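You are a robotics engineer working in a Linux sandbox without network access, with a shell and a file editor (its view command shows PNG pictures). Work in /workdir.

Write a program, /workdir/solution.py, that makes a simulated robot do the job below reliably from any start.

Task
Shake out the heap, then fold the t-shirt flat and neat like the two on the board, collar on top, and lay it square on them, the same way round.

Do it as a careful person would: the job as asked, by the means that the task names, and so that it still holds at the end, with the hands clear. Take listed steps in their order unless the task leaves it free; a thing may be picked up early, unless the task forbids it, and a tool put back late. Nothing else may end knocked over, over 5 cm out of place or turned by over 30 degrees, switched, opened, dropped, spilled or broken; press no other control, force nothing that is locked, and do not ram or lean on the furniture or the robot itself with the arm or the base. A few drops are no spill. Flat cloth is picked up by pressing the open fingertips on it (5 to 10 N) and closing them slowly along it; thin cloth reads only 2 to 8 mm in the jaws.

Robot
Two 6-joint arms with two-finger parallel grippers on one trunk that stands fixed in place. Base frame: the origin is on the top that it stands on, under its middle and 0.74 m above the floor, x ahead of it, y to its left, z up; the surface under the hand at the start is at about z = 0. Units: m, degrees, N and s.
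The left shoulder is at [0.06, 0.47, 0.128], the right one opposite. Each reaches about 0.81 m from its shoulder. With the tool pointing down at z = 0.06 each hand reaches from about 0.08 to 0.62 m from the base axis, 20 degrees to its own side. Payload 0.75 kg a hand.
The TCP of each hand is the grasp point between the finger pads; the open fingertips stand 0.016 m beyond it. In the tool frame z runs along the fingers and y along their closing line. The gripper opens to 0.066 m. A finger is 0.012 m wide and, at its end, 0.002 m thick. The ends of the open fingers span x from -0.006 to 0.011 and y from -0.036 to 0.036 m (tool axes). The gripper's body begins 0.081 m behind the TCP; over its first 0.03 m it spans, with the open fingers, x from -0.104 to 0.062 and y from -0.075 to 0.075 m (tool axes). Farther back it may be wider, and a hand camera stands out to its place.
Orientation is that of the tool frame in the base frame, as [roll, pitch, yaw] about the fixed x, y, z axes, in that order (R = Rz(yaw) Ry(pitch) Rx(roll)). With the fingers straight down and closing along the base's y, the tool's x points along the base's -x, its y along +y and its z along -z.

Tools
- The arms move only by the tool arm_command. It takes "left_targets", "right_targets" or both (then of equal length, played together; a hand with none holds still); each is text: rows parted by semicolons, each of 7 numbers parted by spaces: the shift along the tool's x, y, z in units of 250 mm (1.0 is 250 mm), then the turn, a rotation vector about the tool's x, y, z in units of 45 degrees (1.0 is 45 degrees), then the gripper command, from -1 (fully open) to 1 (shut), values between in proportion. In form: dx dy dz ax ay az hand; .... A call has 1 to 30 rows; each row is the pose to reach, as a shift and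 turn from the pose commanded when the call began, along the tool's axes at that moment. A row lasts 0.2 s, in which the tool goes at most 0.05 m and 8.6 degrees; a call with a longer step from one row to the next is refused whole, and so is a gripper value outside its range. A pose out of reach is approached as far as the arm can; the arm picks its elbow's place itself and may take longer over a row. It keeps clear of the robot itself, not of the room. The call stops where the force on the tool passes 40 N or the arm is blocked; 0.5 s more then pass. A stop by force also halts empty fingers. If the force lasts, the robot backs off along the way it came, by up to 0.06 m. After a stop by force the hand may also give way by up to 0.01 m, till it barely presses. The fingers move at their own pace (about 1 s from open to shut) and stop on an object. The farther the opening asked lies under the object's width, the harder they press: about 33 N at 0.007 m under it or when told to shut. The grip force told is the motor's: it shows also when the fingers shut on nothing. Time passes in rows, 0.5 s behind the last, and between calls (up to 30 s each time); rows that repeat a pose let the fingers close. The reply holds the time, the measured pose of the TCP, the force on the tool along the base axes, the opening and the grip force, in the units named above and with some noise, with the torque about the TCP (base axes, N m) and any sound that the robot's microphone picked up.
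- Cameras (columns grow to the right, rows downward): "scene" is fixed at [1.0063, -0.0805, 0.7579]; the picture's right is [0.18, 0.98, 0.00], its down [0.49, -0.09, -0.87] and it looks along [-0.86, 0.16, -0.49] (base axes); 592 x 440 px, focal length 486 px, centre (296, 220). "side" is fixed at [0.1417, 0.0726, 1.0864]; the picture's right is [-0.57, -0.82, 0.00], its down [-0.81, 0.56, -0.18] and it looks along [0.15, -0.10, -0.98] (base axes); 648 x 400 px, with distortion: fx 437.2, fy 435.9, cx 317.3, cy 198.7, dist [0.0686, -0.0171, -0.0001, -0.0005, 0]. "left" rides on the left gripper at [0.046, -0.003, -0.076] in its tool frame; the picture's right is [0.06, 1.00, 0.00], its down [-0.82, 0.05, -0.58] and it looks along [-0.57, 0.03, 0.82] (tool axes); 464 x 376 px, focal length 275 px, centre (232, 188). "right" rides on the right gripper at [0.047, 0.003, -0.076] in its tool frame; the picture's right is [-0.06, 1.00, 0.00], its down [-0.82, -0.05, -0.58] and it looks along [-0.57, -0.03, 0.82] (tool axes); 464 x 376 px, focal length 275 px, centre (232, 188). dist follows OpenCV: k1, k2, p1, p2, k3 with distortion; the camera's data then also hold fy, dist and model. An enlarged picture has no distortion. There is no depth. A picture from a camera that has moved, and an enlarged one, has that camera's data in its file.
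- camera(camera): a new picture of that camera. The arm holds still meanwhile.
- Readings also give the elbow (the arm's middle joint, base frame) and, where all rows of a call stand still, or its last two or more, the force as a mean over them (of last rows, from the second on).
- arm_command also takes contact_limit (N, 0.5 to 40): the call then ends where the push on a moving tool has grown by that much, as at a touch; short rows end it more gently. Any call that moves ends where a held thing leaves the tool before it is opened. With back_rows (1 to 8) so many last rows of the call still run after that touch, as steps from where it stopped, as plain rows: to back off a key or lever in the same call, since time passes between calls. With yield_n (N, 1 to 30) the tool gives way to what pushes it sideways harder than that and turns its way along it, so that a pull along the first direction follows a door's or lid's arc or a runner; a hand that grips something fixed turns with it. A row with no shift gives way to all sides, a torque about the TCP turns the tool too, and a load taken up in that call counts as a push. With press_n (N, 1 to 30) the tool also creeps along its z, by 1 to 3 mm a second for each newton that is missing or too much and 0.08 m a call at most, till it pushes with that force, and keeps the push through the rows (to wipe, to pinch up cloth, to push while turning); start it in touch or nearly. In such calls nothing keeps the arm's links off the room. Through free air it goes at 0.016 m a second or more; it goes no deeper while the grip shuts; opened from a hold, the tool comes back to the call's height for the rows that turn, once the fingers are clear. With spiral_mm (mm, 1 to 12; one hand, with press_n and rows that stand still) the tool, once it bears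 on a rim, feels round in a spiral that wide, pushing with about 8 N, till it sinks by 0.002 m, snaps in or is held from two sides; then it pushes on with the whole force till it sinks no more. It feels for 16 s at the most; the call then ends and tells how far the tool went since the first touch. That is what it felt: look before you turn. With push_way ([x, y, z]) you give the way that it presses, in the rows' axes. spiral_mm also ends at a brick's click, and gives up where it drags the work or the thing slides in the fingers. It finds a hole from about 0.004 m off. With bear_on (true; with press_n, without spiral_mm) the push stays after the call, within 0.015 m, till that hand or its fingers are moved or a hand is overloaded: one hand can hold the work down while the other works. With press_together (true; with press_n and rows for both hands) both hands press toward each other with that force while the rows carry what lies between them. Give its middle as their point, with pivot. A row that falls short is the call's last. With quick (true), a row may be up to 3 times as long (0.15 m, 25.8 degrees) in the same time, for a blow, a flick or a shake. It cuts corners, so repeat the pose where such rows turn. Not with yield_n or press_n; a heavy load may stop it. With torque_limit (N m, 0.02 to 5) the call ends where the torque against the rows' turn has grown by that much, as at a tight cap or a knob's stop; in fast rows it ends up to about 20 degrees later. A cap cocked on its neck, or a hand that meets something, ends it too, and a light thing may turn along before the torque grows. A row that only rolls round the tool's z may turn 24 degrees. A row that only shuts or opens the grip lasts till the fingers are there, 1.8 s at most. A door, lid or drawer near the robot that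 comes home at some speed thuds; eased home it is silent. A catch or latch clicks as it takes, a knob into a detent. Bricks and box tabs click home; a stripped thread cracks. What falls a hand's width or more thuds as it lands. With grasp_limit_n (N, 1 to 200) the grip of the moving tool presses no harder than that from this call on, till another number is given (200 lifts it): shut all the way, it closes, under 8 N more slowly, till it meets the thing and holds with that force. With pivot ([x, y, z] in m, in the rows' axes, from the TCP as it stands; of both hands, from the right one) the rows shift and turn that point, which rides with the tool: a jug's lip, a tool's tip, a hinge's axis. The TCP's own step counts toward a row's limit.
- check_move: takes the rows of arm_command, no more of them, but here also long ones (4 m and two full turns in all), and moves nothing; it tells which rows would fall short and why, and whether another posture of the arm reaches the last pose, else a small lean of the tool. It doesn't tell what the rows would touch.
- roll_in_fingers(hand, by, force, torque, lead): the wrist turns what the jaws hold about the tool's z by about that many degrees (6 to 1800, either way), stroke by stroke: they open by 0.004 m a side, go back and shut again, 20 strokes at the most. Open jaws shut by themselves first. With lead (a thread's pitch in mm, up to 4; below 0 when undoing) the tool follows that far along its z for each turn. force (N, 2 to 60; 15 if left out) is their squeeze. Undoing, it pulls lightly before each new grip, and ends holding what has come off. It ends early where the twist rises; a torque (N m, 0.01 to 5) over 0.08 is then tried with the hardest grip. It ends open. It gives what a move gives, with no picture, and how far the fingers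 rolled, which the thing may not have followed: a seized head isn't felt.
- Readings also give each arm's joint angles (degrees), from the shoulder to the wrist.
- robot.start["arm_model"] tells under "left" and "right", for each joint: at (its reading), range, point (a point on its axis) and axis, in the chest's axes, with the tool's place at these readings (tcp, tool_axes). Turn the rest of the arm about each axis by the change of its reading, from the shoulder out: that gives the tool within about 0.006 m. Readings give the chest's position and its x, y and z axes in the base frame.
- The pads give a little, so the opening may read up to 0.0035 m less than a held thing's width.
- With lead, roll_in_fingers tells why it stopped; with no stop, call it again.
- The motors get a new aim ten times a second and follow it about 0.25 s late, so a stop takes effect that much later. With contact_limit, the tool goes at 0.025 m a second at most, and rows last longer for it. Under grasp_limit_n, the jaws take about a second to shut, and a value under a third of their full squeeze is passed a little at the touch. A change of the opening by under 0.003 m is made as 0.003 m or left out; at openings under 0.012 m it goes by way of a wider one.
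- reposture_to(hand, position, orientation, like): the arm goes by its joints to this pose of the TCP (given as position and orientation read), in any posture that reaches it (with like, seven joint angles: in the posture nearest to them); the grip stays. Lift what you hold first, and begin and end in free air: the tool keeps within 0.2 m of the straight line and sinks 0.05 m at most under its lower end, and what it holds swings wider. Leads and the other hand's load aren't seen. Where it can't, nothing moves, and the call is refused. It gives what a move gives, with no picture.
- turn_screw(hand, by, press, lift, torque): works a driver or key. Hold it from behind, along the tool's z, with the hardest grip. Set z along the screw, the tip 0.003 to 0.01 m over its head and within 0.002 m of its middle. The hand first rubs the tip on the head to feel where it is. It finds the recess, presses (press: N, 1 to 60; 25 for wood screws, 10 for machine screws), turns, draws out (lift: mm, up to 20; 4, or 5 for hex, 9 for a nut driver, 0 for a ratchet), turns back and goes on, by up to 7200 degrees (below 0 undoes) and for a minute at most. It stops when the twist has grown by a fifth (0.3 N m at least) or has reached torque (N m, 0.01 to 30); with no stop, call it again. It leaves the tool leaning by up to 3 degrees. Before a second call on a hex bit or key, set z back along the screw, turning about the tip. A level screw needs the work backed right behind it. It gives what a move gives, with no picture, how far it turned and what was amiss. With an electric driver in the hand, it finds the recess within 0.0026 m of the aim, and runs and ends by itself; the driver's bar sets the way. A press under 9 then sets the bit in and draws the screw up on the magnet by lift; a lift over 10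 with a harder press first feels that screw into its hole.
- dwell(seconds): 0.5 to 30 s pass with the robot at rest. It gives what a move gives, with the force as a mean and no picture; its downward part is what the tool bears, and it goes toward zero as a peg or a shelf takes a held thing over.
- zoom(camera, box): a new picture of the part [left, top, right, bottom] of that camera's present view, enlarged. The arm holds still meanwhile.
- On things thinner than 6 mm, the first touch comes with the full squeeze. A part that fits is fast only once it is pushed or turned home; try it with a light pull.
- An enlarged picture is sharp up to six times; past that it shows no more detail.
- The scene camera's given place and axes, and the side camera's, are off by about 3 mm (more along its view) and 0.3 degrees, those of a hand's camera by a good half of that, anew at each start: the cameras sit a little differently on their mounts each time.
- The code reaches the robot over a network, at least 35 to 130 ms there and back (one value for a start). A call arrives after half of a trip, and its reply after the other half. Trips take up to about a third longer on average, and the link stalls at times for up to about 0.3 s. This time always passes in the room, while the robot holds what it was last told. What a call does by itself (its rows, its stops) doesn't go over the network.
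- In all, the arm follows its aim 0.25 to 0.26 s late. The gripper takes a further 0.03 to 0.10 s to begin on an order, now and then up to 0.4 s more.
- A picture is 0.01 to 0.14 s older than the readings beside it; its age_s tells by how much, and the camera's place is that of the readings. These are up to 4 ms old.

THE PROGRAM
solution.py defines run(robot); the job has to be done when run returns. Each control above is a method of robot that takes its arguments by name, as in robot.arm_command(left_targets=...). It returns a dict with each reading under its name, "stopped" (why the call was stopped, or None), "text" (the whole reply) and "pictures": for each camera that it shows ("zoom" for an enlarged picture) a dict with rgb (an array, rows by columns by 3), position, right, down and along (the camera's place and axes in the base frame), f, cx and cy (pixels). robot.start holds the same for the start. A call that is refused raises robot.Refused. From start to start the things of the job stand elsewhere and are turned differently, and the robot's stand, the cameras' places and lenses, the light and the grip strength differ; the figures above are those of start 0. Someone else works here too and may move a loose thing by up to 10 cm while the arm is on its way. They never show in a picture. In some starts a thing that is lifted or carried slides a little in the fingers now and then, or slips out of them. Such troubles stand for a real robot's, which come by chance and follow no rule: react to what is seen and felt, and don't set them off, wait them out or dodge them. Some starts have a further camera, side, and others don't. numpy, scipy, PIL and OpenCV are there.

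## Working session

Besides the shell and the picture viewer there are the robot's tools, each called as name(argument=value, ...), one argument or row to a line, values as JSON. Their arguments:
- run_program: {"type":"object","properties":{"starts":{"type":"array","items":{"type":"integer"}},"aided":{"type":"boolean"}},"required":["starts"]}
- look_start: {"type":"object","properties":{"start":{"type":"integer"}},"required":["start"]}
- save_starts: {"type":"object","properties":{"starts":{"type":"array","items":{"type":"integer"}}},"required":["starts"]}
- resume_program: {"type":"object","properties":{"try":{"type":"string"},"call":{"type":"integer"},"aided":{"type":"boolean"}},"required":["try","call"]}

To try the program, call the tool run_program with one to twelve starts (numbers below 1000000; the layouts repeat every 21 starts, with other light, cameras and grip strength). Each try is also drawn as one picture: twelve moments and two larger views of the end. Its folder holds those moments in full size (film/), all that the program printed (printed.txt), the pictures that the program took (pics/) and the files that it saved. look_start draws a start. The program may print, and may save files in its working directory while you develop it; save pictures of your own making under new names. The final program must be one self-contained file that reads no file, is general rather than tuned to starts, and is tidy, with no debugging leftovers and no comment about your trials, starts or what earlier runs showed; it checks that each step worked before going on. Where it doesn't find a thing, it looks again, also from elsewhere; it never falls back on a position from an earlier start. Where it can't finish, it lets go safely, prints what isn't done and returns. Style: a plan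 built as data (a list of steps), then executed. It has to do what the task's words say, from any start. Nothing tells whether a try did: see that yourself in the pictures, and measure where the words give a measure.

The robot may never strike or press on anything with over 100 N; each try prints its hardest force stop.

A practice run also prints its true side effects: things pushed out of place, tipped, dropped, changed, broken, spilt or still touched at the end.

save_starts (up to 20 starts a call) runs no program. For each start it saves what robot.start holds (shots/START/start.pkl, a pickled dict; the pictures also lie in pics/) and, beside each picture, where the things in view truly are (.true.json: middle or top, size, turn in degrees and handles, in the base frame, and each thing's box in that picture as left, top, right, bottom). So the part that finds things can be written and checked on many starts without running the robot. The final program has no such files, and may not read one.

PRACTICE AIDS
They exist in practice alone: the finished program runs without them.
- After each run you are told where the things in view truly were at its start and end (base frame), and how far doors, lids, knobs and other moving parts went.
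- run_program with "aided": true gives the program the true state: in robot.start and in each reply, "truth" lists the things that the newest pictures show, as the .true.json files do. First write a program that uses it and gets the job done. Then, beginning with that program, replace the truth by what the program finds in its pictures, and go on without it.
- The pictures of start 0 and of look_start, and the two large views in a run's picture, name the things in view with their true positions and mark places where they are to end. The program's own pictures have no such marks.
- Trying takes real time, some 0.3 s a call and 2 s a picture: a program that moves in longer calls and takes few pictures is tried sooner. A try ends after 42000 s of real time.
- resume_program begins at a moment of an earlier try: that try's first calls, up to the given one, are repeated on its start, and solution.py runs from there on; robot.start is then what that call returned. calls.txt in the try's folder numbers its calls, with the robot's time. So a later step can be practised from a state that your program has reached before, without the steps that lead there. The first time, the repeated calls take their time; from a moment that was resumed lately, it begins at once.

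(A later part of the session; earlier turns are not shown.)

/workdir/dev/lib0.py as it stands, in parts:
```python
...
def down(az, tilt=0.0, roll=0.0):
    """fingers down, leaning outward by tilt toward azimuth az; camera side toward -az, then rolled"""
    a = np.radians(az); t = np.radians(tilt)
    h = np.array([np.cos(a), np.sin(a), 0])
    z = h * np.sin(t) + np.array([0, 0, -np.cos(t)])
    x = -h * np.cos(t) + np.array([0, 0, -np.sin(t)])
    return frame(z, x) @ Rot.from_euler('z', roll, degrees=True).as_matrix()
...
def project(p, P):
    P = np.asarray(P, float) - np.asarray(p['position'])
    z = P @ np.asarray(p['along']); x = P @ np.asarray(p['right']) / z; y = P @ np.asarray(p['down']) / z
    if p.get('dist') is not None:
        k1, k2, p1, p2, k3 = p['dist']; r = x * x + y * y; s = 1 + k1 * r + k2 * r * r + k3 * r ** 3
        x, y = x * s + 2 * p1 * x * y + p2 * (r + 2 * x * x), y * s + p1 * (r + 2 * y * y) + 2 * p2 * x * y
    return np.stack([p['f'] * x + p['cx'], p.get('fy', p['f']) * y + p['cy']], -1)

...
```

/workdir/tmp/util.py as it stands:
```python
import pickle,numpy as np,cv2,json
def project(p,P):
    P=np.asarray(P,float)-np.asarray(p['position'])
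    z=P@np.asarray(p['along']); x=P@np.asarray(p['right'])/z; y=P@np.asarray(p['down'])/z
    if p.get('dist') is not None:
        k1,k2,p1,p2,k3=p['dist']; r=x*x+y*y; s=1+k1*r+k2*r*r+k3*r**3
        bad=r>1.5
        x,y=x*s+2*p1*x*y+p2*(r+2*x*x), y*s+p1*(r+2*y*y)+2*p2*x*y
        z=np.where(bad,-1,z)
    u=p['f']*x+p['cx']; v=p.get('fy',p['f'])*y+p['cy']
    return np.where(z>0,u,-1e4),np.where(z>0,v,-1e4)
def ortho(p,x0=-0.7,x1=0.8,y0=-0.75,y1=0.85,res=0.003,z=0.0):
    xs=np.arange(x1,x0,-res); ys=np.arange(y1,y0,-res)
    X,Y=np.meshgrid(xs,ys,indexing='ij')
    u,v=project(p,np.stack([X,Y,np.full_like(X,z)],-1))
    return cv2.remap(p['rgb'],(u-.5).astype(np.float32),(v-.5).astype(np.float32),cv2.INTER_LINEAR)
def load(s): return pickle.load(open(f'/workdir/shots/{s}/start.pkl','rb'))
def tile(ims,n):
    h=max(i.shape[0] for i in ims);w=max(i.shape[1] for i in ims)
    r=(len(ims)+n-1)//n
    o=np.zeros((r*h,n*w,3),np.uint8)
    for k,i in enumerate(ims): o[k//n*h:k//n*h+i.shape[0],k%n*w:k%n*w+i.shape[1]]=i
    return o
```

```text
right_joint angles: [16.3, -19.2, 0.0, 97.4, 0.0, 102.7, -3.9]
right_elbow: [0.019, -0.4817, 0.4309]
left joints allow a turn about the tool's z of: [170.0, -170.0]
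chest position: [0.0, 0.0001, 0.1281]
chest axes: [[1.0, 0.0, 0.0001], [0.0, 1.0, 0.0], [-0.0001, 0.0, 1.0]]
[22 w=81] zoom scene (440, 592, 3)
[23 w=83] zoom side (398, 648, 3)
[24 w=84] cam left
[25 t=26.6 w=88] go stop=None
    l cmd=[0.35, 0.15, 0.2] p=[0.3489, 0.1556, 0.1805] dR=[1.9, 0.8, 0.3] F=[-0.7, 0.7, -3.3] op=0.066 gf=0.0 q=[47.8, 14.9, 0.0, 79.5, -0.7, 87.6, 0.2]
[26 t=29.8 w=97] go stop=None
    l cmd=[0.1, 0.18, 0.2] p=[0.1035, 0.181, 0.1906] dR=[1.4, -0.6, 0.8] F=[1.7, -5.0, 2.0] op=0.066 gf=0.0 q=[82.0, -11.3, 0.0, 109.6, -0.8, 82.9, -59.3]
[27 w=99] cam left
[28 t=31.5 w=103] go stop=None
    l cmd=[0.1, 0.18, 0.035] p=[0.1015, 0.183, 0.032] dR=[0.4, -0.6, -0.2] F=[0.3, -1.2, 2.1] op=0.066 gf=0.0 q=[82.2, 0.8, 0.0, 129.9, -0.8, 49.7, -59.6]
[29 t=33.3 w=108] press stop=None
    l cmd=[0.1, 0.18, 0.035] p=[0.1014, 0.1819, 0.0192] dR=[0.3, -0.5, -0.3] F=[-1.7, 2.7, 20.8] op=0.066 gf=0.1 q=[82.2, 2.7, 0.0, 130.7, -0.9, 46.9, -59.6]
.6]
right_mean force: [0.66, 0.65, -1.17]
right_moment: [0.06, -0.02, -0.06]
right_opening: 0.066
right_grip_force: 0.1
right_joint angles: [16.2, -19.2, 0.0, 97.2, 0.0, 102.7, -4.0]
right_elbow: [0.019, -0.4817, 0.4309]
left joints allow a turn about the tool's z of: [110.0, -230.0]
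chest position: [0.0, 0.0001, 0.1281]
chest axes: [[1.0, 0.0, 0.0001], [0.0, 1.0, 0.0002], [-0.0001, -0.0002, 1.0]]
[30 w=109] zoom scene (440, 592, 3)
[31 w=110] zoom side (398, 648, 3)
[32 w=112] cam left
[33 t=35.2 w=116] go stop=None
    l cmd=[0.1, 0.18, 0.2] p=[0.1005, 0.1849, 0.1824] dR=[2.1, -0.5, 0.2] F=[0.3, 0.5, -3.0] op=0.066 gf=0.1 q=[82.5, -11.4, 0.0, 111.3, -0.8, 82.0, -59.4]
[34 t=37.4 w=124] go stop=None
    l cmd=[-0.15, 0.28, 0.33] p=[-0.1515, 0.2808, 0.3151] dR=[0.9, -1.7, -0.2] F=[4.3, 2.6, -4.1] op=0.066 gf=0.1 q=[138.5, -10.9, 0.0, 85.2, -0.5, 107.6, 0.2]
[35 w=125] cam left
[36 t=38.6 w=129] go stop=None
    l cmd=[-0.22, 0.25, 0.3] p=[-0.2212, 0.2488, 0.2838] dR=[0.5, -1.8, 0.6] F=[6.1, 4.9, -5.4] op=0.066 gf=0.1 q=[142.1, 16.0, 0.0, 60.7, -0.5, 125.1, 0.7]
[37 w=130] cam left
[38 t=40.1 w=134] go stop=None
    l cmd=[-0.25, 0.23, 0.16] p=[-0.2483, 0.2294, 0.1488] dR=[0.2, -1.3, 0.6] F=[0.1, -1.4, 1.8] op=0.066 gf=0.1 q=[142.3, 21.9, 0.0, 77.5, -0.4, 101.7, 0.7]
[39 w=135] cam left
T1 1798678667.9656837

start 4: the program ran to its end; ended at 40 s after 39 calls; force stops 0; side effects: none; picture: runs/005_start4/film.png
truly, at the start (base frame, m): junior t-shirt middle [-0.041, -0.155, 0.035], its own corners (two of the hem, then the upper outer ends) [[0.019, -0.101, 0.002], [-0.022, -0.167, 0.001], [-0.123, -0.097, 0.001], [0.053, -0.164, 0.003]], the middle of its top edge [-0.144, -0.182, 0.002], 17% lying open; shirt tub middle [0.355, -0.306, 0.045], turned 42.0 degrees
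truly, at the end (base frame, m): junior t-shirt middle [-0.041, -0.155, 0.035], its own corners (two of the hem, then the upper outer ends) [[0.019, -0.101, 0.002], [-0.022, -0.167, 0.001], [-0.123, -0.097, 0.001], [0.053, -0.164, 0.003]], the middle of its top edge [-0.144, -0.182, 0.002], 17% lying open; folded junior t-shirt middle [-0.343, 0.148, 0.04], turned -49.0 degrees; folded junior t-shirt middle [-0.347, 0.148, 0.019], turned -51.0 degrees; shirt board middle [-0.343, 0.148, 0.005], turned -50.0 degrees; shirt tub middle [0.355, -0.306, 0.045], turned 42.0 degrees
.0659
right_grip_force: 0.0
right_joint angles: [16.3, -19.2, 0.0, 96.2, 0.1, 103.3, -3.6]
right_elbow: [0.0191, -0.482, 0.4311]
left joints allow a turn about the tool's z of: [170.0, -170.0]
chest position: [0.0001, 0.0002, 0.1281]
chest axes: [[1.0, 0.0, 0.0001], [0.0, 1.0, 0.0], [-0.0001, 0.0, 1.0]]
[22 w=82] zoom scene (440, 592, 3)
[23 w=84] zoom side (398, 648, 3)
[24 w=85] cam left
[25 t=26.4 w=89] go stop=None
    l cmd=[0.35, 0.15, 0.2] p=[0.3497, 0.1535, 0.1823] dR=[1.9, 0.6, 0.0] F=[-1.2, -1.3, -2.4] op=0.0659 gf=0.1 q=[47.9, 15.2, 0.0, 78.6, -0.8, 88.0, 0.1]
[26 t=29.6 w=98] go stop=None
    l cmd=[0.1, 0.18, 0.2] p=[0.1023, 0.1807, 0.1913] dR=[1.3, -0.9, 0.9] F=[0.7, -4.2, 1.3] op=0.0659 gf=0.0 q=[82.4, -11.3, 0.0, 109.5, -1.1, 83.0, -58.8]
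[27 w=99] cam left
[28 t=31.2 w=104] go stop=None
    l cmd=[0.1, 0.18, 0.035] p=[0.1003, 0.1821, 0.0327] dR=[0.4, -1.0, -0.5] F=[-0.6, -0.5, 2.0] op=0.0659 gf=0.2 q=[82.8, 0.8, 0.0, 129.8, -1.4, 49.7, -59.0]
[29 t=33.0 w=110] press stop=None
    l cmd=[0.1, 0.18, 0.035] p=[0.1006, 0.1813, 0.0191] dR=[0.3, -1.0, -0.6] F=[-1.0, 1.8, 21.5] op=0.0659 gf=0.0 q=[82.8, 2.7, 0.0, 130.6, -1.5, 46.8, -59.0]
right_mean force: [-0.73, 0.15, -1.52]
right_moment: [0.0, -0.02, -0.06]
right_opening: 0.0659
right_grip_force: 0.1
right_joint angles: [16.2, -19.2, 0.0, 96.0, 0.1, 103.4, -3.7]
right_elbow: [0.0191, -0.482, 0.4311]
left joints allow a turn about the tool's z of: [110.0, -230.0]
chest position: [0.0001, 0.0002, 0.1281]
chest axes: [[1.0, 0.0, 0.0001], [0.0, 1.0, 0.0002], [-0.0001, -0.0002, 1.0]]
[30 w=111] zoom scene (440, 592, 3)
[31 w=113] zoom side (398, 648, 3)
[32 w=114] cam left
[33 t=34.9 w=118] go stop=None
    l cmd=[0.1, 0.18, 0.2] p=[0.1009, 0.1836, 0.1837] dR=[1.9, -0.9, 0.5] F=[1.2, 0.3, -2.3] op=0.0659 gf=0.1 q=[82.7, -11.3, 0.0, 111.0, -1.3, 82.0, -58.8]
[34 t=37.1 w=126] go stop=None
    l cmd=[-0.15, 0.28, 0.33] p=[-0.1507, 0.2804, 0.3146] dR=[0.9, -1.9, -0.2] F=[3.1, 2.7, -3.4] op=0.0659 gf=0.1 q=[138.5, -11.0, 0.0, 85.4, -0.7, 107.6, 0.1]
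[35 w=127] cam left
[36 t=38.3 w=130] go stop=None
    l cmd=[-0.22, 0.25, 0.3] p=[-0.2209, 0.2484, 0.283] dR=[0.5, -1.7, 0.5] F=[5.7, 4.2, -4.8] op=0.0659 gf=0.0 q=[141.9, 15.9, 0.0, 60.9, -0.4, 124.9, 0.5]
[37 w=131] cam left
[38 t=39.8 w=135] go stop=None
    l cmd=[-0.25, 0.23, 0.16] p=[-0.2488, 0.2278, 0.1486] dR=[0.2, -1.4, 0.4] F=[-0.1, -0.7, 2.8] op=0.0659 gf=0.0 q=[142.2, 22.3, 0.0, 77.0, -0.6, 102.0, 0.4]
[39 w=136] cam left
T1 1798678717.6372533

start 6: the program ran to its end; ended at 40 s after 39 calls; force stops 0; side effects: none; picture: runs/005_start6/film.png
truly, at the start (base frame, m): junior t-shirt middle [-0.006, -0.19, 0.035], its own corners (two of the hem, then the upper outer ends) [[0.054, -0.136, 0.002], [0.013, -0.203, 0.001], [-0.087, -0.133, 0.001], [0.088, -0.199, 0.003]], the middle of its top edge [-0.108, -0.217, 0.002], 17% lying open; shirt tub middle [0.391, -0.333, 0.045], turned 49.0 degrees
truly, at the end (base frame, m): junior t-shirt middle [-0.006, -0.19, 0.035], its own corners (two of the hem, then the upper outer ends) [[0.054, -0.136, 0.002], [0.013, -0.203, 0.001], [-0.087, -0.133, 0.001], [0.088, -0.199, 0.003]], the middle of its top edge [-0.108, -0.217, 0.002], 17% lying open; folded junior t-shirt middle [-0.215, 0.175, 0.04], turned -60.0 degrees; folded junior t-shirt middle [-0.219, 0.176, 0.019], turned -61.0 degrees; shirt board middle [-0.215, 0.175, 0.005], turned -60.0 degrees; shirt tub middle [0.391, -0.333, 0.045], turned 49.0 degrees
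]
right_opening: 0.066
right_grip_force: 0.1
right_joint angles: [16.5, -19.0, 0.0, 97.1, 0.0, 102.6, -3.6]
right_elbow: [0.02, -0.4819, 0.4309]
left joints allow a turn about the tool's z of: [170.0, -170.0]
chest position: [-0.0001, -0.0001, 0.1281]
chest axes: [[1.0, 0.0, 0.0], [0.0, 1.0, 0.0], [0.0, 0.0, 1.0]]
[22 w=82] zoom scene (440, 592, 3)
[23 w=84] zoom side (398, 648, 3)
[24 w=85] cam left
[25 t=26.6 w=89] go stop=None
    l cmd=[0.35, 0.15, 0.2] p=[0.3495, 0.1512, 0.1856] dR=[1.6, 0.6, 0.5] F=[0.7, -0.5, -3.3] op=0.066 gf=0.2 q=[48.0, 15.3, 0.0, 77.8, -0.6, 88.6, 0.7]
[26 t=29.8 w=98] go stop=None
    l cmd=[0.1, 0.18, 0.2] p=[0.1, 0.179, 0.1926] dR=[1.1, -0.9, 0.7] F=[-0.2, -5.2, 1.0] op=0.066 gf=0.0 q=[82.9, -11.2, 0.0, 109.2, -1.1, 83.1, -58.5]
[27 w=100] cam left
[28 t=31.5 w=105] go stop=None
    l cmd=[0.1, 0.18, 0.035] p=[0.0999, 0.1806, 0.0328] dR=[0.4, -0.8, 0.2] F=[-0.8, -0.4, 2.3] op=0.066 gf=0.0 q=[82.8, 1.0, 0.0, 129.4, -1.2, 49.9, -58.4]
[29 t=33.3 w=110] press stop=None
    l cmd=[0.1, 0.18, 0.035] p=[0.1002, 0.1807, 0.0145] dR=[0.4, -0.8, 0.2] F=[0.3, -0.5, 2.5] op=0.066 gf=0.1 q=[82.7, 3.6, 0.0, 130.7, -1.3, 46.0, -58.4]
[0.2, 1.9, -0.9]
right_mean force: [0.25, 0.73, -1.2]
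right_moment: [0.05, 0.0, -0.05]
right_opening: 0.066
right_grip_force: 0.1
right_joint angles: [16.4, -19.0, 0.0, 97.0, 0.0, 102.6, -3.6]
right_elbow: [0.02, -0.4819, 0.4309]
left joints allow a turn about the tool's z of: [110.0, -230.0]
chest position: [-0.0001, -0.0001, 0.1281]
chest axes: [[1.0, 0.0, 0.0], [0.0, 1.0, 0.0], [0.0, 0.0, 1.0]]
[30 w=111] zoom scene (440, 592, 3)
[31 w=113] zoom side (398, 648, 3)
[32 w=113] cam left
[33 t=35.1 w=117] go stop=None
    l cmd=[0.1, 0.18, 0.2] p=[0.0995, 0.181, 0.1904] dR=[1.7, -0.8, 0.6] F=[0.1, -0.4, -1.9] op=0.066 gf=0.1 q=[83.0, -11.2, 0.0, 109.5, -1.1, 83.2, -58.5]
[34 t=37.3 w=123] go stop=None
    l cmd=[-0.15, 0.28, 0.33] p=[-0.1533, 0.2797, 0.3192] dR=[0.7, -2.0, -0.5] F=[3.7, 2.5, -4.4] op=0.066 gf=0.0 q=[138.8, -10.3, 0.0, 83.9, -0.8, 108.5, 0.2]
[35 w=125] cam left
[36 t=38.7 w=128] go stop=None
    l cmd=[-0.22, 0.25, 0.3] p=[-0.2199, 0.2483, 0.2878] dR=[-0.2, -1.3, 0.6] F=[5.9, 4.2, -4.7] op=0.066 gf=0.1 q=[141.9, 15.5, 0.0, 60.4, -0.7, 125.1, 0.5]
[37 w=129] cam left
[38 t=40.1 w=132] go stop=None
    l cmd=[-0.25, 0.23, 0.16] p=[-0.2478, 0.2275, 0.1521] dR=[-0.4, -0.9, 0.7] F=[-1.0, -0.9, 1.4] op=0.066 gf=0.0 q=[142.1, 21.6, 0.0, 77.3, -0.6, 101.7, 0.6]
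[39 w=133] cam left
T1 1798678708.2657356

start 9: the program ran to its end; ended at 41 s after 39 calls; force stops 0; side effects: none; picture: runs/005_start9/film.png
truly, at the start (base frame, m): junior t-shirt middle [-0.041, -0.155, 0.035], its own corners (two of the hem, then the upper outer ends) [[0.019, -0.101, 0.002], [-0.022, -0.167, 0.001], [-0.123, -0.097, 0.001], [0.053, -0.164, 0.003]], the middle of its top edge [-0.144, -0.182, 0.002], 17% lying open; shirt tub middle [0.372, -0.26, 0.045], turned 42.0 degrees
truly, at the end (base frame, m): junior t-shirt middle [-0.041, -0.155, 0.035], its own corners (two of the hem, then the upper outer ends) [[0.019, -0.101, 0.002], [-0.022, -0.167, 0.001], [-0.123, -0.097, 0.001], [0.053, -0.164, 0.003]], the middle of its top edge [-0.144, -0.182, 0.002], 17% lying open; folded junior t-shirt middle [-0.302, 0.169, 0.04], turned -34.0 degrees; folded junior t-shirt middle [-0.306, 0.168, 0.019], turned -35.0 degrees; shirt board middle [-0.302, 0.169, 0.005], turned -34.0 degrees; shirt tub middle [0.372, -0.26, 0.045], turned 42.0 degrees
right_opening: 0.066
right_grip_force: 0.0
right_joint angles: [17.2, -20.2, 0.0, 97.8, -0.2, 102.9, -3.0]
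right_elbow: [0.014, -0.4841, 0.4302]
left joints allow a turn about the tool's z of: [170.0, -170.0]
chest position: [-0.0001, -0.0001, 0.128]
chest axes: [[1.0, 0.0, 0.0], [0.0, 1.0, 0.0], [0.0, 0.0, 1.0]]
[22 w=83] zoom scene (440, 592, 3)
[23 w=84] zoom side (398, 648, 3)
[24 w=85] cam left
[25 t=27.1 w=89] go stop=None
    l cmd=[0.35, 0.15, 0.2] p=[0.3518, 0.151, 0.1809] dR=[1.8, 0.4, 0.2] F=[0.6, -0.7, -2.5] op=0.066 gf=0.1 q=[48.0, 15.8, 0.0, 78.1, -0.9, 87.8, 0.3]
[26 t=30.3 w=97] go stop=None
    l cmd=[0.1, 0.18, 0.2] p=[0.1027, 0.1783, 0.1932] dR=[1.0, -0.8, 0.7] F=[0.6, -4.9, 1.6] op=0.066 gf=0.1 q=[82.3, -11.1, 0.0, 108.9, -1.0, 83.1, -59.1]
[27 w=99] cam left
[28 t=32.0 w=103] go stop=None
    l cmd=[0.1, 0.18, 0.035] p=[0.1015, 0.1797, 0.0327] dR=[0.4, -0.7, -0.4] F=[0.1, -1.1, 1.6] op=0.066 gf=0.1 q=[82.4, 1.2, 0.0, 129.2, -1.0, 49.9, -59.5]
[29 t=33.8 w=109] press stop=None
    l cmd=[0.1, 0.18, 0.035] p=[0.1021, 0.1794, 0.0183] dR=[0.3, -0.8, -0.1] F=[-0.7, 1.4, 19.3] op=0.066 gf=0.1 q=[82.4, 3.3, 0.0, 130.2, -1.3, 46.8, -59.1]
-0.4]
right_mean force: [0.51, 0.94, -1.24]
right_moment: [0.03, -0.06, -0.06]
right_opening: 0.066
right_grip_force: 0.1
right_joint angles: [17.1, -20.3, 0.0, 97.7, -0.2, 102.9, -3.0]
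right_elbow: [0.014, -0.4841, 0.4302]
left joints allow a turn about the tool's z of: [110.0, -230.0]
chest position: [-0.0001, -0.0001, 0.128]
chest axes: [[1.0, 0.0, 0.0], [0.0, 1.0, 0.0001], [0.0, -0.0001, 1.0]]
[30 w=110] zoom scene (440, 592, 3)
[31 w=111] zoom side (398, 648, 3)
[32 w=112] cam left
[33 t=35.9 w=118] go stop=None
    l cmd=[0.1, 0.18, 0.2] p=[0.0971, 0.1831, 0.1884] dR=[1.8, -1.0, 0.1] F=[0.3, 0.0, -3.1] op=0.066 gf=0.1 q=[83.5, -11.5, 0.0, 110.3, -1.2, 82.9, -58.4]
[34 t=38.1 w=125] go stop=None
    l cmd=[-0.15, 0.28, 0.33] p=[-0.1524, 0.2834, 0.3129] dR=[0.7, -2.2, -0.4] F=[3.6, 1.9, -4.6] op=0.066 gf=0.0 q=[139.3, -11.1, 0.0, 85.9, -0.9, 107.3, 0.8]
[35 w=126] cam left
[36 t=39.4 w=130] go stop=None
    l cmd=[-0.22, 0.25, 0.3] p=[-0.2224, 0.2494, 0.283] dR=[0.3, -1.9, 0.6] F=[6.6, 5.2, -3.9] op=0.066 gf=0.1 q=[142.2, 16.1, 0.0, 60.6, -0.6, 125.1, 0.9]
[37 w=131] cam left
[38 t=41.0 w=135] go stop=None
    l cmd=[-0.25, 0.23, 0.16] p=[-0.2522, 0.2281, 0.1474] dR=[-0.0, -1.7, 0.5] F=[-0.4, -1.5, 2.8] op=0.066 gf=0.3 q=[142.5, 22.9, 0.0, 76.3, -0.7, 102.2, 0.8]
[39 w=137] cam left
T1 1798678670.8581443

start 10: the program crashed; ended at 25 s after 23 calls; force stops 0; side effects: none; picture: runs/005_start10/film.png
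truly, at the start (base frame, m): junior t-shirt middle [-0.041, -0.155, 0.035], its own corners (two of the hem, then the upper outer ends) [[0.019, -0.101, 0.002], [-0.022, -0.167, 0.001], [-0.123, -0.097, 0.001], [0.053, -0.164, 0.003]], the middle of its top edge [-0.144, -0.182, 0.002], 17% lying open; shirt tub middle [0.382, -0.238, 0.045], turned 52.0 degrees
truly, at the end (base frame, m): junior t-shirt middle [-0.041, -0.155, 0.035], its own corners (two of the hem, then the upper outer ends) [[0.019, -0.101, 0.002], [-0.022, -0.167, 0.001], [-0.123, -0.097, 0.001], [0.053, -0.164, 0.003]], the middle of its top edge [-0.144, -0.182, 0.002], 17% lying open; shirt tub middle [0.382, -0.238, 0.045], turned 52.0 degrees
, 592, 3)
[14 w=44] zoom side (398, 648, 3)
[15 w=45] cam right
[16 t=15.2 w=50] go stop=None
    r cmd=[0.25, 0.15, 0.2] p=[0.2503, 0.1486, 0.1803] dR=[-2.2, -0.1, -0.1] F=[-1.5, -4.1, -1.8] op=0.066 gf=0.1 q=[73.1, 40.6, 0.0, 43.5, -0.8, 63.0, 0.1]
[17 t=18.8 w=60] go stop=None
    r cmd=[0.3, -0.4, 0.3] p=[0.3001, -0.4002, 0.2937] dR=[-0.1, 0.7, -0.0] F=[-0.1, -0.5, -3.2] op=0.066 gf=0.0 q=[16.1, -18.9, 0.0, 96.9, 0.1, 102.7, -4.0]
[18 t=21.2 w=67] go stop=None
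    l cmd=[0.35, 0.15, 0.2] p=[0.3469, 0.1548, 0.1975] dR=[1.1, -0.1, 0.4] F=[-4.6, 5.1, -1.4] op=0.066 gf=0.0 q=[48.0, 13.7, 0.0, 77.8, -0.8, 89.2, 0.6]
[19 w=69] cam left
[20 t=22.8 w=73] go stop=None
    l cmd=[0.35, 0.15, 0.035] p=[0.3513, 0.1493, 0.0359] dR=[0.4, -0.6, -0.2] F=[-0.5, -0.6, 1.5] op=0.066 gf=0.2 q=[48.1, 22.7, 0.0, 96.4, -0.8, 60.9, 0.4]
[21 t=24.6 w=78] press stop=None
    l cmd=[0.35, 0.15, 0.035] p=[0.3521, 0.1486, 0.0169] dR=[0.3, -0.7, -0.3] F=[0.5, -0.6, 2.7] op=0.066 gf=0.1 q=[48.1, 24.6, 0.0, 97.4, -0.8, 57.8, 0.4]
0, -0.5, -2.0]
right_mean force: [-0.21, 0.2, -2.31]
right_moment: [0.06, -0.05, -0.06]
right_opening: 0.066
right_grip_force: 0.1
right_joint angles: [16.1, -19.0, 0.0, 96.6, 0.0, 103.0, -4.0]
right_elbow: [0.02, -0.4809, 0.431]
left joints allow a turn about the tool's z of: [170.0, -170.0]
chest position: [-0.0002, -0.0001, 0.1281]
chest axes: [[1.0, 0.0, 0.0], [0.0, 1.0, 0.0], [0.0, 0.0, 1.0]]
[22 w=80] zoom scene (440, 592, 3)
Traceback (most recent call last):
  File "solution.py", line 123, in run
    touch('left', [0.35, 0.15], 0, 0, -1)
    ~~~~~^^^^^^^^^^^^^^^^^^^^^^^^^^^^^^^^
  File "solution.py", line 116, in touch
    keep('side', b.zoom('side', [P[0], P[1], 0.03], 0.08))
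                 ~~~~~~^^^^^^^^^^^^^^^^^^^^^^^^^^^^^^^^^^
  File "solution.py", line 101, in zoom
    r = s.call('zoom', camera=c, box=[int(x) for x in box]); print(f'[{s.n} w={time.time()-s.t0:.0f}] zoom', c, r['pictures']['zoom']['rgb'].shape); s.truth()
  File "solution.py", line 49, in call
    r = getattr(s.r, name)(**k)
Refused: the op, or a key or number that it needs

start 12: the program ran to its end; ended at 40 s after 39 calls; force stops 0; side effects: none; picture: runs/005_start12/film.png
truly, at the start (base frame, m): junior t-shirt middle [-0.041, -0.155, 0.035], its own corners (two of the hem, then the upper outer ends) [[0.019, -0.101, 0.002], [-0.022, -0.167, 0.001], [-0.123, -0.097, 0.001], [0.053, -0.164, 0.003]], the middle of its top edge [-0.144, -0.182, 0.002], 17% lying open; shirt tub middle [0.362, -0.221, 0.045], turned 53.0 degrees
truly, at the end (base frame, m): junior t-shirt middle [-0.041, -0.155, 0.035], its own corners (two of the hem, then the upper outer ends) [[0.019, -0.101, 0.002], [-0.022, -0.167, 0.001], [-0.123, -0.097, 0.001], [0.053, -0.164, 0.003]], the middle of its top edge [-0.144, -0.182, 0.002], 17% lying open; folded junior t-shirt middle [-0.281, 0.235, 0.04], turned -65.0 degrees; folded junior t-shirt middle [-0.284, 0.236, 0.019], turned -67.0 degrees; shirt board middle [-0.281, 0.234, 0.005], turned -66.0 degrees; shirt tub middle [0.362, -0.221, 0.045], turned 53.0 degrees
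pening: 0.0659
right_grip_force: 0.0
right_joint angles: [17.0, -19.6, 0.0, 97.3, 0.0, 102.9, -3.2]
right_elbow: [0.0181, -0.4831, 0.4309]
left joints allow a turn about the tool's z of: [170.0, -170.0]
chest position: [-0.0002, 0.0001, 0.1279]
chest axes: [[1.0, 0.0, 0.0], [0.0, 1.0, 0.0], [0.0, 0.0, 1.0]]
[22 w=79] zoom scene (440, 592, 3)
[23 w=81] zoom side (398, 648, 3)
[24 w=82] cam left
[25 t=26.7 w=86] go stop=None
    l cmd=[0.35, 0.15, 0.2] p=[0.3494, 0.1519, 0.1826] dR=[1.8, 0.7, 0.5] F=[0.0, 0.7, -3.2] op=0.0659 gf=0.0 q=[48.0, 15.4, 0.0, 78.3, -0.7, 88.2, 0.7]
[26 t=29.9 w=94] go stop=None
    l cmd=[0.1, 0.18, 0.2] p=[0.1005, 0.1786, 0.1915] dR=[1.2, -0.9, 0.6] F=[1.4, -5.9, 2.5] op=0.0659 gf=0.0 q=[82.8, -11.1, 0.0, 109.2, -1.1, 82.9, -58.7]
[27 w=96] cam left
[28 t=31.6 w=100] go stop=None
    l cmd=[0.1, 0.18, 0.035] p=[0.1011, 0.1781, 0.0318] dR=[0.3, -0.9, -0.1] F=[0.1, -1.1, 2.6] op=0.0659 gf=0.0 q=[82.6, 1.4, 0.0, 129.1, -1.2, 49.7, -58.9]
[29 t=33.4 w=105] press stop=None
    l cmd=[0.1, 0.18, 0.035] p=[0.1012, 0.1784, 0.0148] dR=[0.2, -0.9, -0.2] F=[-0.2, 0.1, 5.9] op=0.0659 gf=0.0 q=[82.6, 3.8, 0.0, 130.3, -1.3, 45.9, -58.8]
, 0.1, -1.2]
right_mean force: [0.34, 0.57, -1.27]
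right_moment: [0.02, -0.03, -0.03]
right_opening: 0.0659
right_grip_force: 0.1
right_joint angles: [17.0, -19.6, 0.0, 97.2, 0.0, 102.9, -3.2]
right_elbow: [0.017, -0.4829, 0.4309]
left joints allow a turn about the tool's z of: [110.0, -230.0]
chest position: [-0.0002, 0.0001, 0.1279]
chest axes: [[1.0, 0.0, 0.0], [0.0, 1.0, 0.0], [0.0, 0.0, 1.0]]
[30 w=107] zoom scene (440, 592, 3)
[31 w=108] zoom side (398, 648, 3)
[32 w=109] cam left
[33 t=35.2 w=113] go stop=None
    l cmd=[0.1, 0.18, 0.2] p=[0.0987, 0.183, 0.1885] dR=[1.8, -0.9, 0.1] F=[1.2, -0.2, -4.1] op=0.0659 gf=0.0 q=[83.1, -11.4, 0.0, 110.2, -1.1, 83.0, -58.9]
[34 t=37.4 w=120] go stop=None
    l cmd=[-0.15, 0.28, 0.33] p=[-0.1526, 0.2807, 0.3183] dR=[0.8, -1.9, -0.1] F=[3.7, 2.5, -4.5] op=0.0659 gf=0.1 q=[138.8, -10.6, 0.0, 84.3, -0.7, 108.2, 0.5]
[35 w=121] cam left
[36 t=38.7 w=124] go stop=None
    l cmd=[-0.22, 0.25, 0.3] p=[-0.221, 0.2482, 0.2858] dR=[0.3, -1.7, 0.7] F=[6.6, 5.1, -6.4] op=0.0659 gf=0.0 q=[142.0, 16.0, 0.0, 60.2, -0.6, 125.3, 0.7]
[37 w=127] cam left
[38 t=40.2 w=131] go stop=None
    l cmd=[-0.25, 0.23, 0.16] p=[-0.2487, 0.2283, 0.1513] dR=[0.2, -1.3, 0.4] F=[-1.6, -1.6, 2.6] op=0.0659 gf=0.1 q=[142.2, 22.1, 0.0, 76.8, -0.5, 102.4, 0.4]
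[39 w=133] cam left
T1 1798678664.8438096

start 18: the program ran to its end; ended at 42 s after 39 calls; force stops 0; side effects: none; picture: runs/005_start18/film.png
truly, at the start (base frame, m): junior t-shirt middle [-0.041, -0.155, 0.035], its own corners (two of the hem, then the upper outer ends) [[0.019, -0.101, 0.002], [-0.022, -0.167, 0.001], [-0.123, -0.097, 0.001], [0.053, -0.164, 0.003]], the middle of its top edge [-0.144, -0.182, 0.002], 17% lying open; shirt tub middle [0.341, -0.228, 0.045], turned 42.0 degrees
truly, at the end (base frame, m): junior t-shirt middle [-0.041, -0.155, 0.035], its own corners (two of the hem, then the upper outer ends) [[0.019, -0.101, 0.002], [-0.022, -0.167, 0.001], [-0.123, -0.097, 0.001], [0.053, -0.164, 0.003]], the middle of its top edge [-0.144, -0.182, 0.002], 17% lying open; folded junior t-shirt middle [-0.255, 0.229, 0.04], turned -42.0 degrees; folded junior t-shirt middle [-0.259, 0.228, 0.019], turned -43.0 degrees; shirt board middle [-0.254, 0.228, 0.005], turned -42.0 degrees; shirt tub middle [0.341, -0.228, 0.045], turned 42.0 degrees
right_opening: 0.0659
right_grip_force: 0.1
right_joint angles: [16.3, -19.2, 0.0, 97.8, 0.3, 101.9, -3.7]
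right_elbow: [0.019, -0.482, 0.431]
left joints allow a turn about the tool's z of: [170.0, -170.0]
chest position: [-0.0, -0.0, 0.1281]
chest axes: [[1.0, 0.0, 0.0], [0.0, 1.0, 0.0], [0.0, 0.0, 1.0]]
[22 w=83] zoom scene (440, 592, 3)
[23 w=84] zoom side (398, 648, 3)
[24 w=86] cam left
[25 t=27.5 w=91] go stop=None
    l cmd=[0.35, 0.15, 0.2] p=[0.3493, 0.1515, 0.1831] dR=[2.1, 0.5, 0.2] F=[0.2, 0.7, -2.5] op=0.0659 gf=0.1 q=[48.2, 15.5, 0.0, 78.1, -1.0, 88.4, 0.6]
[26 t=30.8 w=98] go stop=None
    l cmd=[0.1, 0.18, 0.2] p=[0.0988, 0.1789, 0.193] dR=[1.0, -0.9, 0.6] F=[1.1, -6.3, 2.2] op=0.0659 gf=0.2 q=[83.1, -11.3, 0.0, 109.2, -1.0, 83.0, -58.3]
[27 w=100] cam left
[28 t=32.5 w=104] go stop=None
    l cmd=[0.1, 0.18, 0.035] p=[0.1005, 0.1797, 0.0316] dR=[0.2, -1.0, -0.1] F=[0.0, -1.7, 2.7] op=0.0659 gf=0.2 q=[82.7, 1.2, 0.0, 129.5, -1.3, 49.4, -58.7]
[29 t=34.4 w=110] press stop=None
    l cmd=[0.1, 0.18, 0.035] p=[0.101, 0.1797, 0.0185] dR=[0.1, -0.9, -0.1] F=[-1.6, 2.7, 21.1] op=0.0659 gf=0.1 q=[82.6, 3.0, 0.0, 130.4, -1.4, 46.6, -58.7]
-2.4]
right_mean force: [0.65, 0.71, -0.68]
right_moment: [0.02, -0.05, -0.01]
right_opening: 0.0659
right_grip_force: 0.0
right_joint angles: [16.2, -19.3, 0.0, 97.7, 0.3, 102.0, -3.8]
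right_elbow: [0.019, -0.482, 0.431]
left joints allow a turn about the tool's z of: [110.0, -230.0]
chest position: [-0.0, -0.0, 0.1281]
chest axes: [[1.0, 0.0, 0.0001], [0.0, 1.0, 0.0002], [-0.0001, -0.0002, 1.0]]
[30 w=111] zoom scene (440, 592, 3)
[31 w=113] zoom side (398, 648, 3)
[32 w=114] cam left
[33 t=36.4 w=119] go stop=None
    l cmd=[0.1, 0.18, 0.2] p=[0.0968, 0.1831, 0.1824] dR=[1.8, -1.0, 0.1] F=[0.2, 0.6, -2.5] op=0.0659 gf=0.0 q=[83.5, -11.3, 0.0, 111.3, -1.2, 81.7, -58.5]
[34 t=38.6 w=127] go stop=None
    l cmd=[-0.15, 0.28, 0.33] p=[-0.1522, 0.2817, 0.3143] dR=[0.5, -1.9, -0.6] F=[3.6, 2.8, -4.7] op=0.0659 gf=0.1 q=[139.0, -11.1, 0.0, 85.6, -0.9, 107.3, 0.3]
[35 w=128] cam left
[36 t=40.0 w=132] go stop=None
    l cmd=[-0.22, 0.25, 0.3] p=[-0.2215, 0.2499, 0.2842] dR=[0.2, -1.8, 0.4] F=[5.4, 4.6, -4.4] op=0.0659 gf=0.0 q=[142.3, 15.8, 0.0, 60.9, -0.7, 124.9, 0.7]
[37 w=133] cam left
[38 t=41.6 w=137] go stop=None
    l cmd=[-0.25, 0.23, 0.16] p=[-0.2495, 0.2294, 0.1474] dR=[0.1, -1.5, 0.2] F=[-1.3, -0.5, 2.5] op=0.0659 gf=0.0 q=[142.4, 22.3, 0.0, 77.2, -0.6, 101.9, 0.6]
[39 w=139] cam left
T1 1798678671.3771646

start 20: the program ran to its end; ended at 42 s after 39 calls; force stops 0; side effects: none; picture: runs/005_start20/film.png
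truly, at the start (base frame, m): junior t-shirt middle [-0.041, -0.155, 0.035], its own corners (two of the hem, then the upper outer ends) [[0.019, -0.101, 0.002], [-0.022, -0.167, 0.001], [-0.123, -0.097, 0.001], [0.053, -0.164, 0.003]], the middle of its top edge [-0.144, -0.182, 0.002], 17% lying open; shirt tub middle [0.368, -0.259, 0.045], turned 44.0 degrees
truly, at the end (base frame, m): junior t-shirt middle [-0.041, -0.155, 0.035], its own corners (two of the hem, then the upper outer ends) [[0.019, -0.101, 0.002], [-0.022, -0.167, 0.001], [-0.123, -0.097, 0.001], [0.053, -0.164, 0.003]], the middle of its top edge [-0.144, -0.182, 0.002], 17% lying open; folded junior t-shirt middle [-0.31, 0.22, 0.04], turned -72.0 degrees; folded junior t-shirt middle [-0.314, 0.222, 0.019], turned -73.0 degrees; shirt board middle [-0.31, 0.22, 0.005], turned -72.0 degrees; shirt tub middle [0.368, -0.259, 0.045], turned 44.0 degrees
ening: 0.0659
right_grip_force: 0.1
right_joint angles: [16.5, -20.2, 0.0, 98.7, 0.2, 102.1, -3.4]
right_elbow: [0.0141, -0.4839, 0.4301]
left joints allow a turn about the tool's z of: [170.0, -170.0]
chest position: [0.0, -0.0002, 0.1279]
chest axes: [[1.0, 0.0, 0.0], [0.0, 1.0, 0.0], [0.0, 0.0, 1.0]]
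[22 w=86] zoom scene (440, 592, 3)
[23 w=88] zoom side (398, 648, 3)
[24 w=89] cam left
[25 t=27.8 w=93] go stop=None
    l cmd=[0.35, 0.15, 0.2] p=[0.3512, 0.1506, 0.1857] dR=[1.7, 0.6, 0.2] F=[0.5, 0.4, -1.7] op=0.0659 gf=0.2 q=[48.0, 15.7, 0.0, 77.3, -0.7, 88.7, 0.3]
[26 t=31.1 w=101] go stop=None
    l cmd=[0.1, 0.18, 0.2] p=[0.1003, 0.1787, 0.1922] dR=[0.9, -1.0, 0.8] F=[1.7, -5.1, 1.3] op=0.0659 gf=0.0 q=[82.8, -11.3, 0.0, 109.3, -1.1, 82.7, -58.4]
[27 w=103] cam left
[28 t=32.9 w=107] go stop=None
    l cmd=[0.1, 0.18, 0.035] p=[0.1001, 0.1794, 0.0322] dR=[0.1, -1.1, -0.3] F=[0.4, -1.2, 1.7] op=0.0659 gf=0.1 q=[82.9, 1.1, 0.0, 129.5, -1.5, 49.5, -58.6]
[29 t=34.7 w=113] press stop=None
    l cmd=[0.1, 0.18, 0.035] p=[0.1005, 0.1784, 0.0169] dR=[-0.2, -1.2, -0.4] F=[0.3, 2.8, 16.4] op=0.0648 gf=0.1 q=[82.9, 3.3, 0.0, 130.5, -1.7, 46.0, -58.5]
]
right_mean force: [0.49, 0.94, -0.91]
right_moment: [0.02, 0.01, -0.03]
right_opening: 0.0659
right_grip_force: 0.1
right_joint angles: [16.5, -20.3, 0.0, 98.5, 0.2, 102.1, -3.5]
right_elbow: [0.0141, -0.4839, 0.4301]
left joints allow a turn about the tool's z of: [110.0, -230.0]
chest position: [0.0, -0.0002, 0.1279]
chest axes: [[1.0, 0.0, 0.0001], [0.0, 1.0, 0.0001], [-0.0001, -0.0001, 1.0]]
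[30 w=114] zoom scene (440, 592, 3)
[31 w=116] zoom side (398, 648, 3)
[32 w=117] cam left
[33 t=36.7 w=122] go stop=None
    l cmd=[0.1, 0.18, 0.2] p=[0.1005, 0.1835, 0.1845] dR=[1.5, -1.1, 0.7] F=[0.7, -0.4, -2.4] op=0.0659 gf=0.1 q=[82.9, -11.5, 0.0, 111.1, -1.3, 81.9, -58.5]
[34 t=38.9 w=129] go stop=None
    l cmd=[-0.15, 0.28, 0.33] p=[-0.1531, 0.2831, 0.3166] dR=[0.5, -1.9, -0.3] F=[3.2, 2.3, -3.9] op=0.0659 gf=0.1 q=[139.3, -10.9, 0.0, 85.0, -0.9, 107.8, 0.9]
[35 w=131] cam left
[36 t=40.3 w=134] go stop=None
    l cmd=[-0.22, 0.25, 0.3] p=[-0.222, 0.2502, 0.2831] dR=[0.5, -1.9, 0.9] F=[5.5, 4.5, -4.8] op=0.0659 gf=0.0 q=[142.2, 16.0, 0.0, 60.8, -0.3, 125.1, 1.2]
[37 w=135] cam left
[38 t=41.8 w=139] go stop=None
    l cmd=[-0.25, 0.23, 0.16] p=[-0.2491, 0.2284, 0.1483] dR=[0.2, -1.3, 0.5] F=[-0.8, -1.8, 2.8] op=0.0659 gf=0.0 q=[142.2, 22.2, 0.0, 77.1, -0.4, 101.9, 0.5]
[39 w=141] cam left
T1 1798678673.1279314

start 24: the program ran to its end; ended at 41 s after 39 calls; force stops 0; side effects: none; picture: runs/005_start24/film.png
truly, at the start (base frame, m): junior t-shirt middle [0.027, -0.199, 0.035], its own corners (two of the hem, then the upper outer ends) [[-0.033, -0.253, 0.002], [0.008, -0.186, 0.001], [0.109, -0.256, 0.001], [-0.067, -0.19, 0.003]], the middle of its top edge [0.13, -0.172, 0.002], 17% lying open; shirt tub middle [0.436, -0.32, 0.045], turned 59.0 degrees
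truly, at the end (base frame, m): junior t-shirt middle [0.027, -0.199, 0.035], its own corners (two of the hem, then the upper outer ends) [[-0.033, -0.253, 0.002], [0.008, -0.186, 0.001], [0.109, -0.256, 0.001], [-0.067, -0.19, 0.003]], the middle of its top edge [0.13, -0.172, 0.002], 17% lying open; folded junior t-shirt middle [-0.217, 0.152, 0.04], turned -52.0 degrees; folded junior t-shirt middle [-0.221, 0.153, 0.019], turned -53.0 degrees; shirt board middle [-0.217, 0.152, 0.005], turned -52.0 degrees; shirt tub middle [0.436, -0.32, 0.045], turned 59.0 degrees
]
right_opening: 0.066
right_grip_force: 0.1
right_joint angles: [16.2, -19.3, 0.0, 97.4, 0.2, 102.5, -4.0]
right_elbow: [0.0192, -0.4819, 0.4311]
left joints allow a turn about the tool's z of: [170.0, -170.0]
chest position: [0.0, 0.0001, 0.128]
chest axes: [[1.0, 0.0, 0.0], [0.0, 1.0, 0.0], [0.0, 0.0, 1.0]]
[22 w=83] zoom scene (440, 592, 3)
[23 w=84] zoom side (398, 648, 3)
[24 w=86] cam left
[25 t=27.1 w=90] go stop=None
    l cmd=[0.35, 0.15, 0.2] p=[0.3479, 0.1523, 0.1861] dR=[2.1, 0.4, -0.0] F=[-0.5, 0.1, -2.6] op=0.066 gf=0.1 q=[48.4, 15.1, 0.0, 78.0, -1.1, 88.8, 0.6]
[26 t=30.3 w=98] go stop=None
    l cmd=[0.1, 0.18, 0.2] p=[0.1015, 0.1785, 0.1935] dR=[1.1, -0.9, 0.9] F=[0.8, -5.4, 1.3] op=0.066 gf=0.1 q=[82.7, -11.1, 0.0, 108.9, -1.1, 83.2, -58.5]
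[27 w=100] cam left
[28 t=32.0 w=104] go stop=None
    l cmd=[0.1, 0.18, 0.035] p=[0.1006, 0.1787, 0.0348] dR=[0.4, -1.1, -0.3] F=[-0.3, -1.4, 2.3] op=0.066 gf=0.1 q=[82.8, 1.0, 0.0, 128.9, -1.5, 50.3, -58.7]
[29 t=33.8 w=109] press stop=None
    l cmd=[0.1, 0.18, 0.035] p=[0.101, 0.178, 0.0194] dR=[0.2, -1.1, -0.5] F=[-2.0, -0.9, 14.9] op=0.066 gf=0.0 q=[82.8, 3.2, 0.0, 129.9, -1.6, 47.0, -58.8]
0, 0.5, -0.4]
right_mean force: [0.86, 0.28, -0.74]
right_moment: [0.03, -0.02, 0.05]
right_opening: 0.066
right_grip_force: 0.1
right_joint angles: [16.1, -19.4, 0.0, 97.3, 0.2, 102.5, -4.0]
right_elbow: [0.018, -0.4819, 0.431]
left joints allow a turn about the tool's z of: [110.0, -230.0]
chest position: [0.0, 0.0001, 0.128]
chest axes: [[1.0, 0.0, 0.0], [0.0, 1.0, 0.0001], [0.0, -0.0001, 1.0]]
[30 w=110] zoom scene (440, 592, 3)
[31 w=112] zoom side (398, 648, 3)
[32 w=113] cam left
[33 t=35.8 w=117] go stop=None
    l cmd=[0.1, 0.18, 0.2] p=[0.1006, 0.1853, 0.1864] dR=[2.0, -1.1, 0.5] F=[0.4, 1.0, -2.8] op=0.066 gf=0.1 q=[82.8, -11.6, 0.0, 110.8, -1.4, 82.6, -58.7]
[34 t=38.0 w=122] go stop=None
    l cmd=[-0.15, 0.28, 0.33] p=[-0.1513, 0.2795, 0.3172] dR=[0.9, -2.0, -0.4] F=[3.4, 2.6, -4.5] op=0.066 gf=0.1 q=[138.4, -10.5, 0.0, 84.5, -0.7, 108.2, 0.0]
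[35 w=126] cam left
[36 t=39.3 w=128] go stop=None
    l cmd=[-0.22, 0.25, 0.3] p=[-0.2193, 0.2478, 0.2856] dR=[0.4, -1.6, 0.7] F=[6.1, 5.0, -5.5] op=0.066 gf=0.0 q=[141.8, 15.7, 0.0, 60.7, -0.6, 125.2, 0.5]
[37 w=129] cam left
[38 t=40.8 w=133] go stop=None
    l cmd=[-0.25, 0.23, 0.16] p=[-0.2493, 0.2288, 0.1492] dR=[0.2, -1.4, 0.4] F=[-0.3, -1.3, 2.3] op=0.066 gf=0.1 q=[142.3, 22.1, 0.0, 77.1, -0.6, 102.0, 0.5]
[39 w=134] cam left
T1 1798678714.5048132
```

```bash
cd /workdir/runs; ls; grep -H '^T[01]' */printed.txt
```

```text
004_start9
005_start0
005_start1
005_start10
005_start12
005_start18
005_start2
005_start20
005_start24
005_start3
005_start4
005_start6
005_start9
005_start0/printed.txt:T0 1798678579.4782057
005_start0/printed.txt:T1 1798678707.419467
005_start1/printed.txt:T0 1798678580.6173296
005_start1/printed.txt:T1 1798678709.4356349
005_start10/printed.txt:T0 1798678579.9550807
005_start12/printed.txt:T0 1798678532.0935245
005_start12/printed.txt:T1 1798678664.8438096
005_start18/printed.txt:T0 1798678532.4826078
005_start18/printed.txt:T1 1798678671.3771646
005_start2/printed.txt:T0 1798678530.3365455
005_start2/printed.txt:T1 1798678661.7924523
005_start20/printed.txt:T0 1798678532.5483694
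005_start20/printed.txt:T1 1798678673.1279314
005_start24/printed.txt:T0 1798678580.1196024
005_start24/printed.txt:T1 1798678714.5048132
005_start3/printed.txt:T0 1798678532.6425452
005_start3/printed.txt:T1 1798678667.9656837
005_start4/printed.txt:T0 1798678581.6976333
005_start4/printed.txt:T1 1798678717.6372533
005_start6/printed.txt:T0 1798678574.9474022
005_start6/printed.txt:T1 1798678708.2657356
005_start9/printed.txt:T0 1798678534.268958
005_start9/printed.txt:T1 1798678670.8581443
```

```bash
cd /workdir
cd tmp; cat ../runs/005_start9/pics/*left.true.json 2>/dev/null | head -c 600; ls ../runs/005_start9 ../runs/005_start9/pics | tr '\n' ' '; grep -A1 'press stop' ../runs/005_*/printed.txt | grep cmd | sed -E 's/.*start([0-9]+).*- +([lr]) cmd=\[([^]]*)\] p=\[([^]]*)\].*F=(\[[^]]*\]).*/\1 \2 \4 \5/' | awk '{printf "%s %s z=%s Fz=%s | ", $1,$2,$5,$8; if(NR%4==0) print ""}'; python3 -c "
from util import *
rec=pickle.load(open('../runs/005_start9/rec.pkl','rb'))
ims=[]
for tag,p,L in rec[4:12]+rec[16:]:
    a=np.ascontiguousarray(p['rgb'][:,:,::-1])
    if tag in('scene','side'):
        from scipy.spatial.transform import Rotation as Rot
        for h in ('left','right'):
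            R=Rot.from_euler('xyz',L[h+'_orientation'],degrees=True).as_matrix()
            for sy in(-1,1):
                for x in (-.006,.011):
                    u,v=project(p,np.array(L[h+'_position'])+R@[x,sy*.034,.016]); cv2.circle(a,(int(u),int(v)),2,(0,255,255),-1)
    ims.append(cv2.resize(a,None,fx=.75,fy=.75,interpolation=cv2.INTER_AREA))
cv2.imwrite('o.png',tile(ims,4))"
```

```text
../runs/005_start9: calls.txt film film.png pics printed.txt rec.pkl solution.py  ../runs/005_start9/pics: 000_left.json 000_left.png 000_right.json 000_right.png 000_scene.json 000_scene.png 000_side.json 000_side.png 002_right.json 002_right.png 006_zoom.json 006_zoom.png 007_zoom.json 007_zoom.png 008_right.json 008_right.png 011_right.json 011_right.png 015_zoom.json 015_zoom.png 016_zoom.json 016_zoom.png 017_right.json 017_right.png 022_left.json 022_left.png 026_zoom.json 026_zoom.png 027_zoom.json 027_zoom.png 028_left.json 028_left.png 032_left.json 032_left.png 035_zoom.json 035_zoom.png 036_zoom.json 036_zoom.png 037_left.json 037_left.png 041_left.json 041_left.png 043_left.json 043_left.png 046_left.json 046_left.png 0 r z=0.0168 Fz=0.8] | 0 r z=0.0246 Fz=7.5] | 0 l z=0.0169 Fz=1.5] | 0 l z=0.0157 Fz=8.0] | 
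1 r z=0.0186 Fz=7.4] | 1 r z=0.0255 Fz=9.2] | 1 l z=0.02 Fz=6.8] | 1 l z=0.0205 Fz=18.9] | 
10 r z=0.0181 Fz=5.9] | 10 r z=0.0169 Fz=5.5] | 10 l z=0.0169 Fz=2.7] | 12 r z=0.0159 Fz=1.4] | 
12 r z=0.0179 Fz=5.8] | 12 l z=0.021 Fz=2.1] | 12 l z=0.0148 Fz=5.9] | 18 r z=0.0178 Fz=1.9] | 
18 r z=0.0205 Fz=7.4] | 18 l z=0.0187 Fz=2.4] | 18 l z=0.0185 Fz=21.1] | 2 r z=0.0182 Fz=2.5] | 
2 r z=0.0121 Fz=6.5] | 2 l z=0.0184 Fz=2.7] | 2 l z=0.0143 Fz=8.3] | 20 r z=0.02 Fz=6.9] | 
20 r z=0.0282 Fz=9.9] | 20 l z=0.019 Fz=2.8] | 20 l z=0.0169 Fz=16.4] | 24 r z=0.0182 Fz=1.5] | 
24 r z=0.0201 Fz=10.0] | 24 l z=0.0195 Fz=2.6] | 24 l z=0.0194 Fz=14.9] | 3 r z=0.0165 Fz=4.8] | 
3 r z=0.0199 Fz=9.1] | 3 l z=0.0193 Fz=10.1] | 3 l z=0.0192 Fz=20.8] | 4 r z=0.0185 Fz=2.4] | 
4 r z=0.0155 Fz=5.3] | 4 l z=0.0198 Fz=6.2] | 4 l z=0.0191 Fz=21.5] | 6 r z=0.0223 Fz=14.1] | 
6 r z=0.0253 Fz=8.5] | 6 l z=0.018 Fz=1.7] | 6 l z=0.0145 Fz=2.5] | 9 r z=0.0192 Fz=10.1] | 
9 r z=0.0182 Fz=5.9] | 9 l z=0.0187 Fz=2.6] | 9 l z=0.0183 Fz=19.3] | 
```

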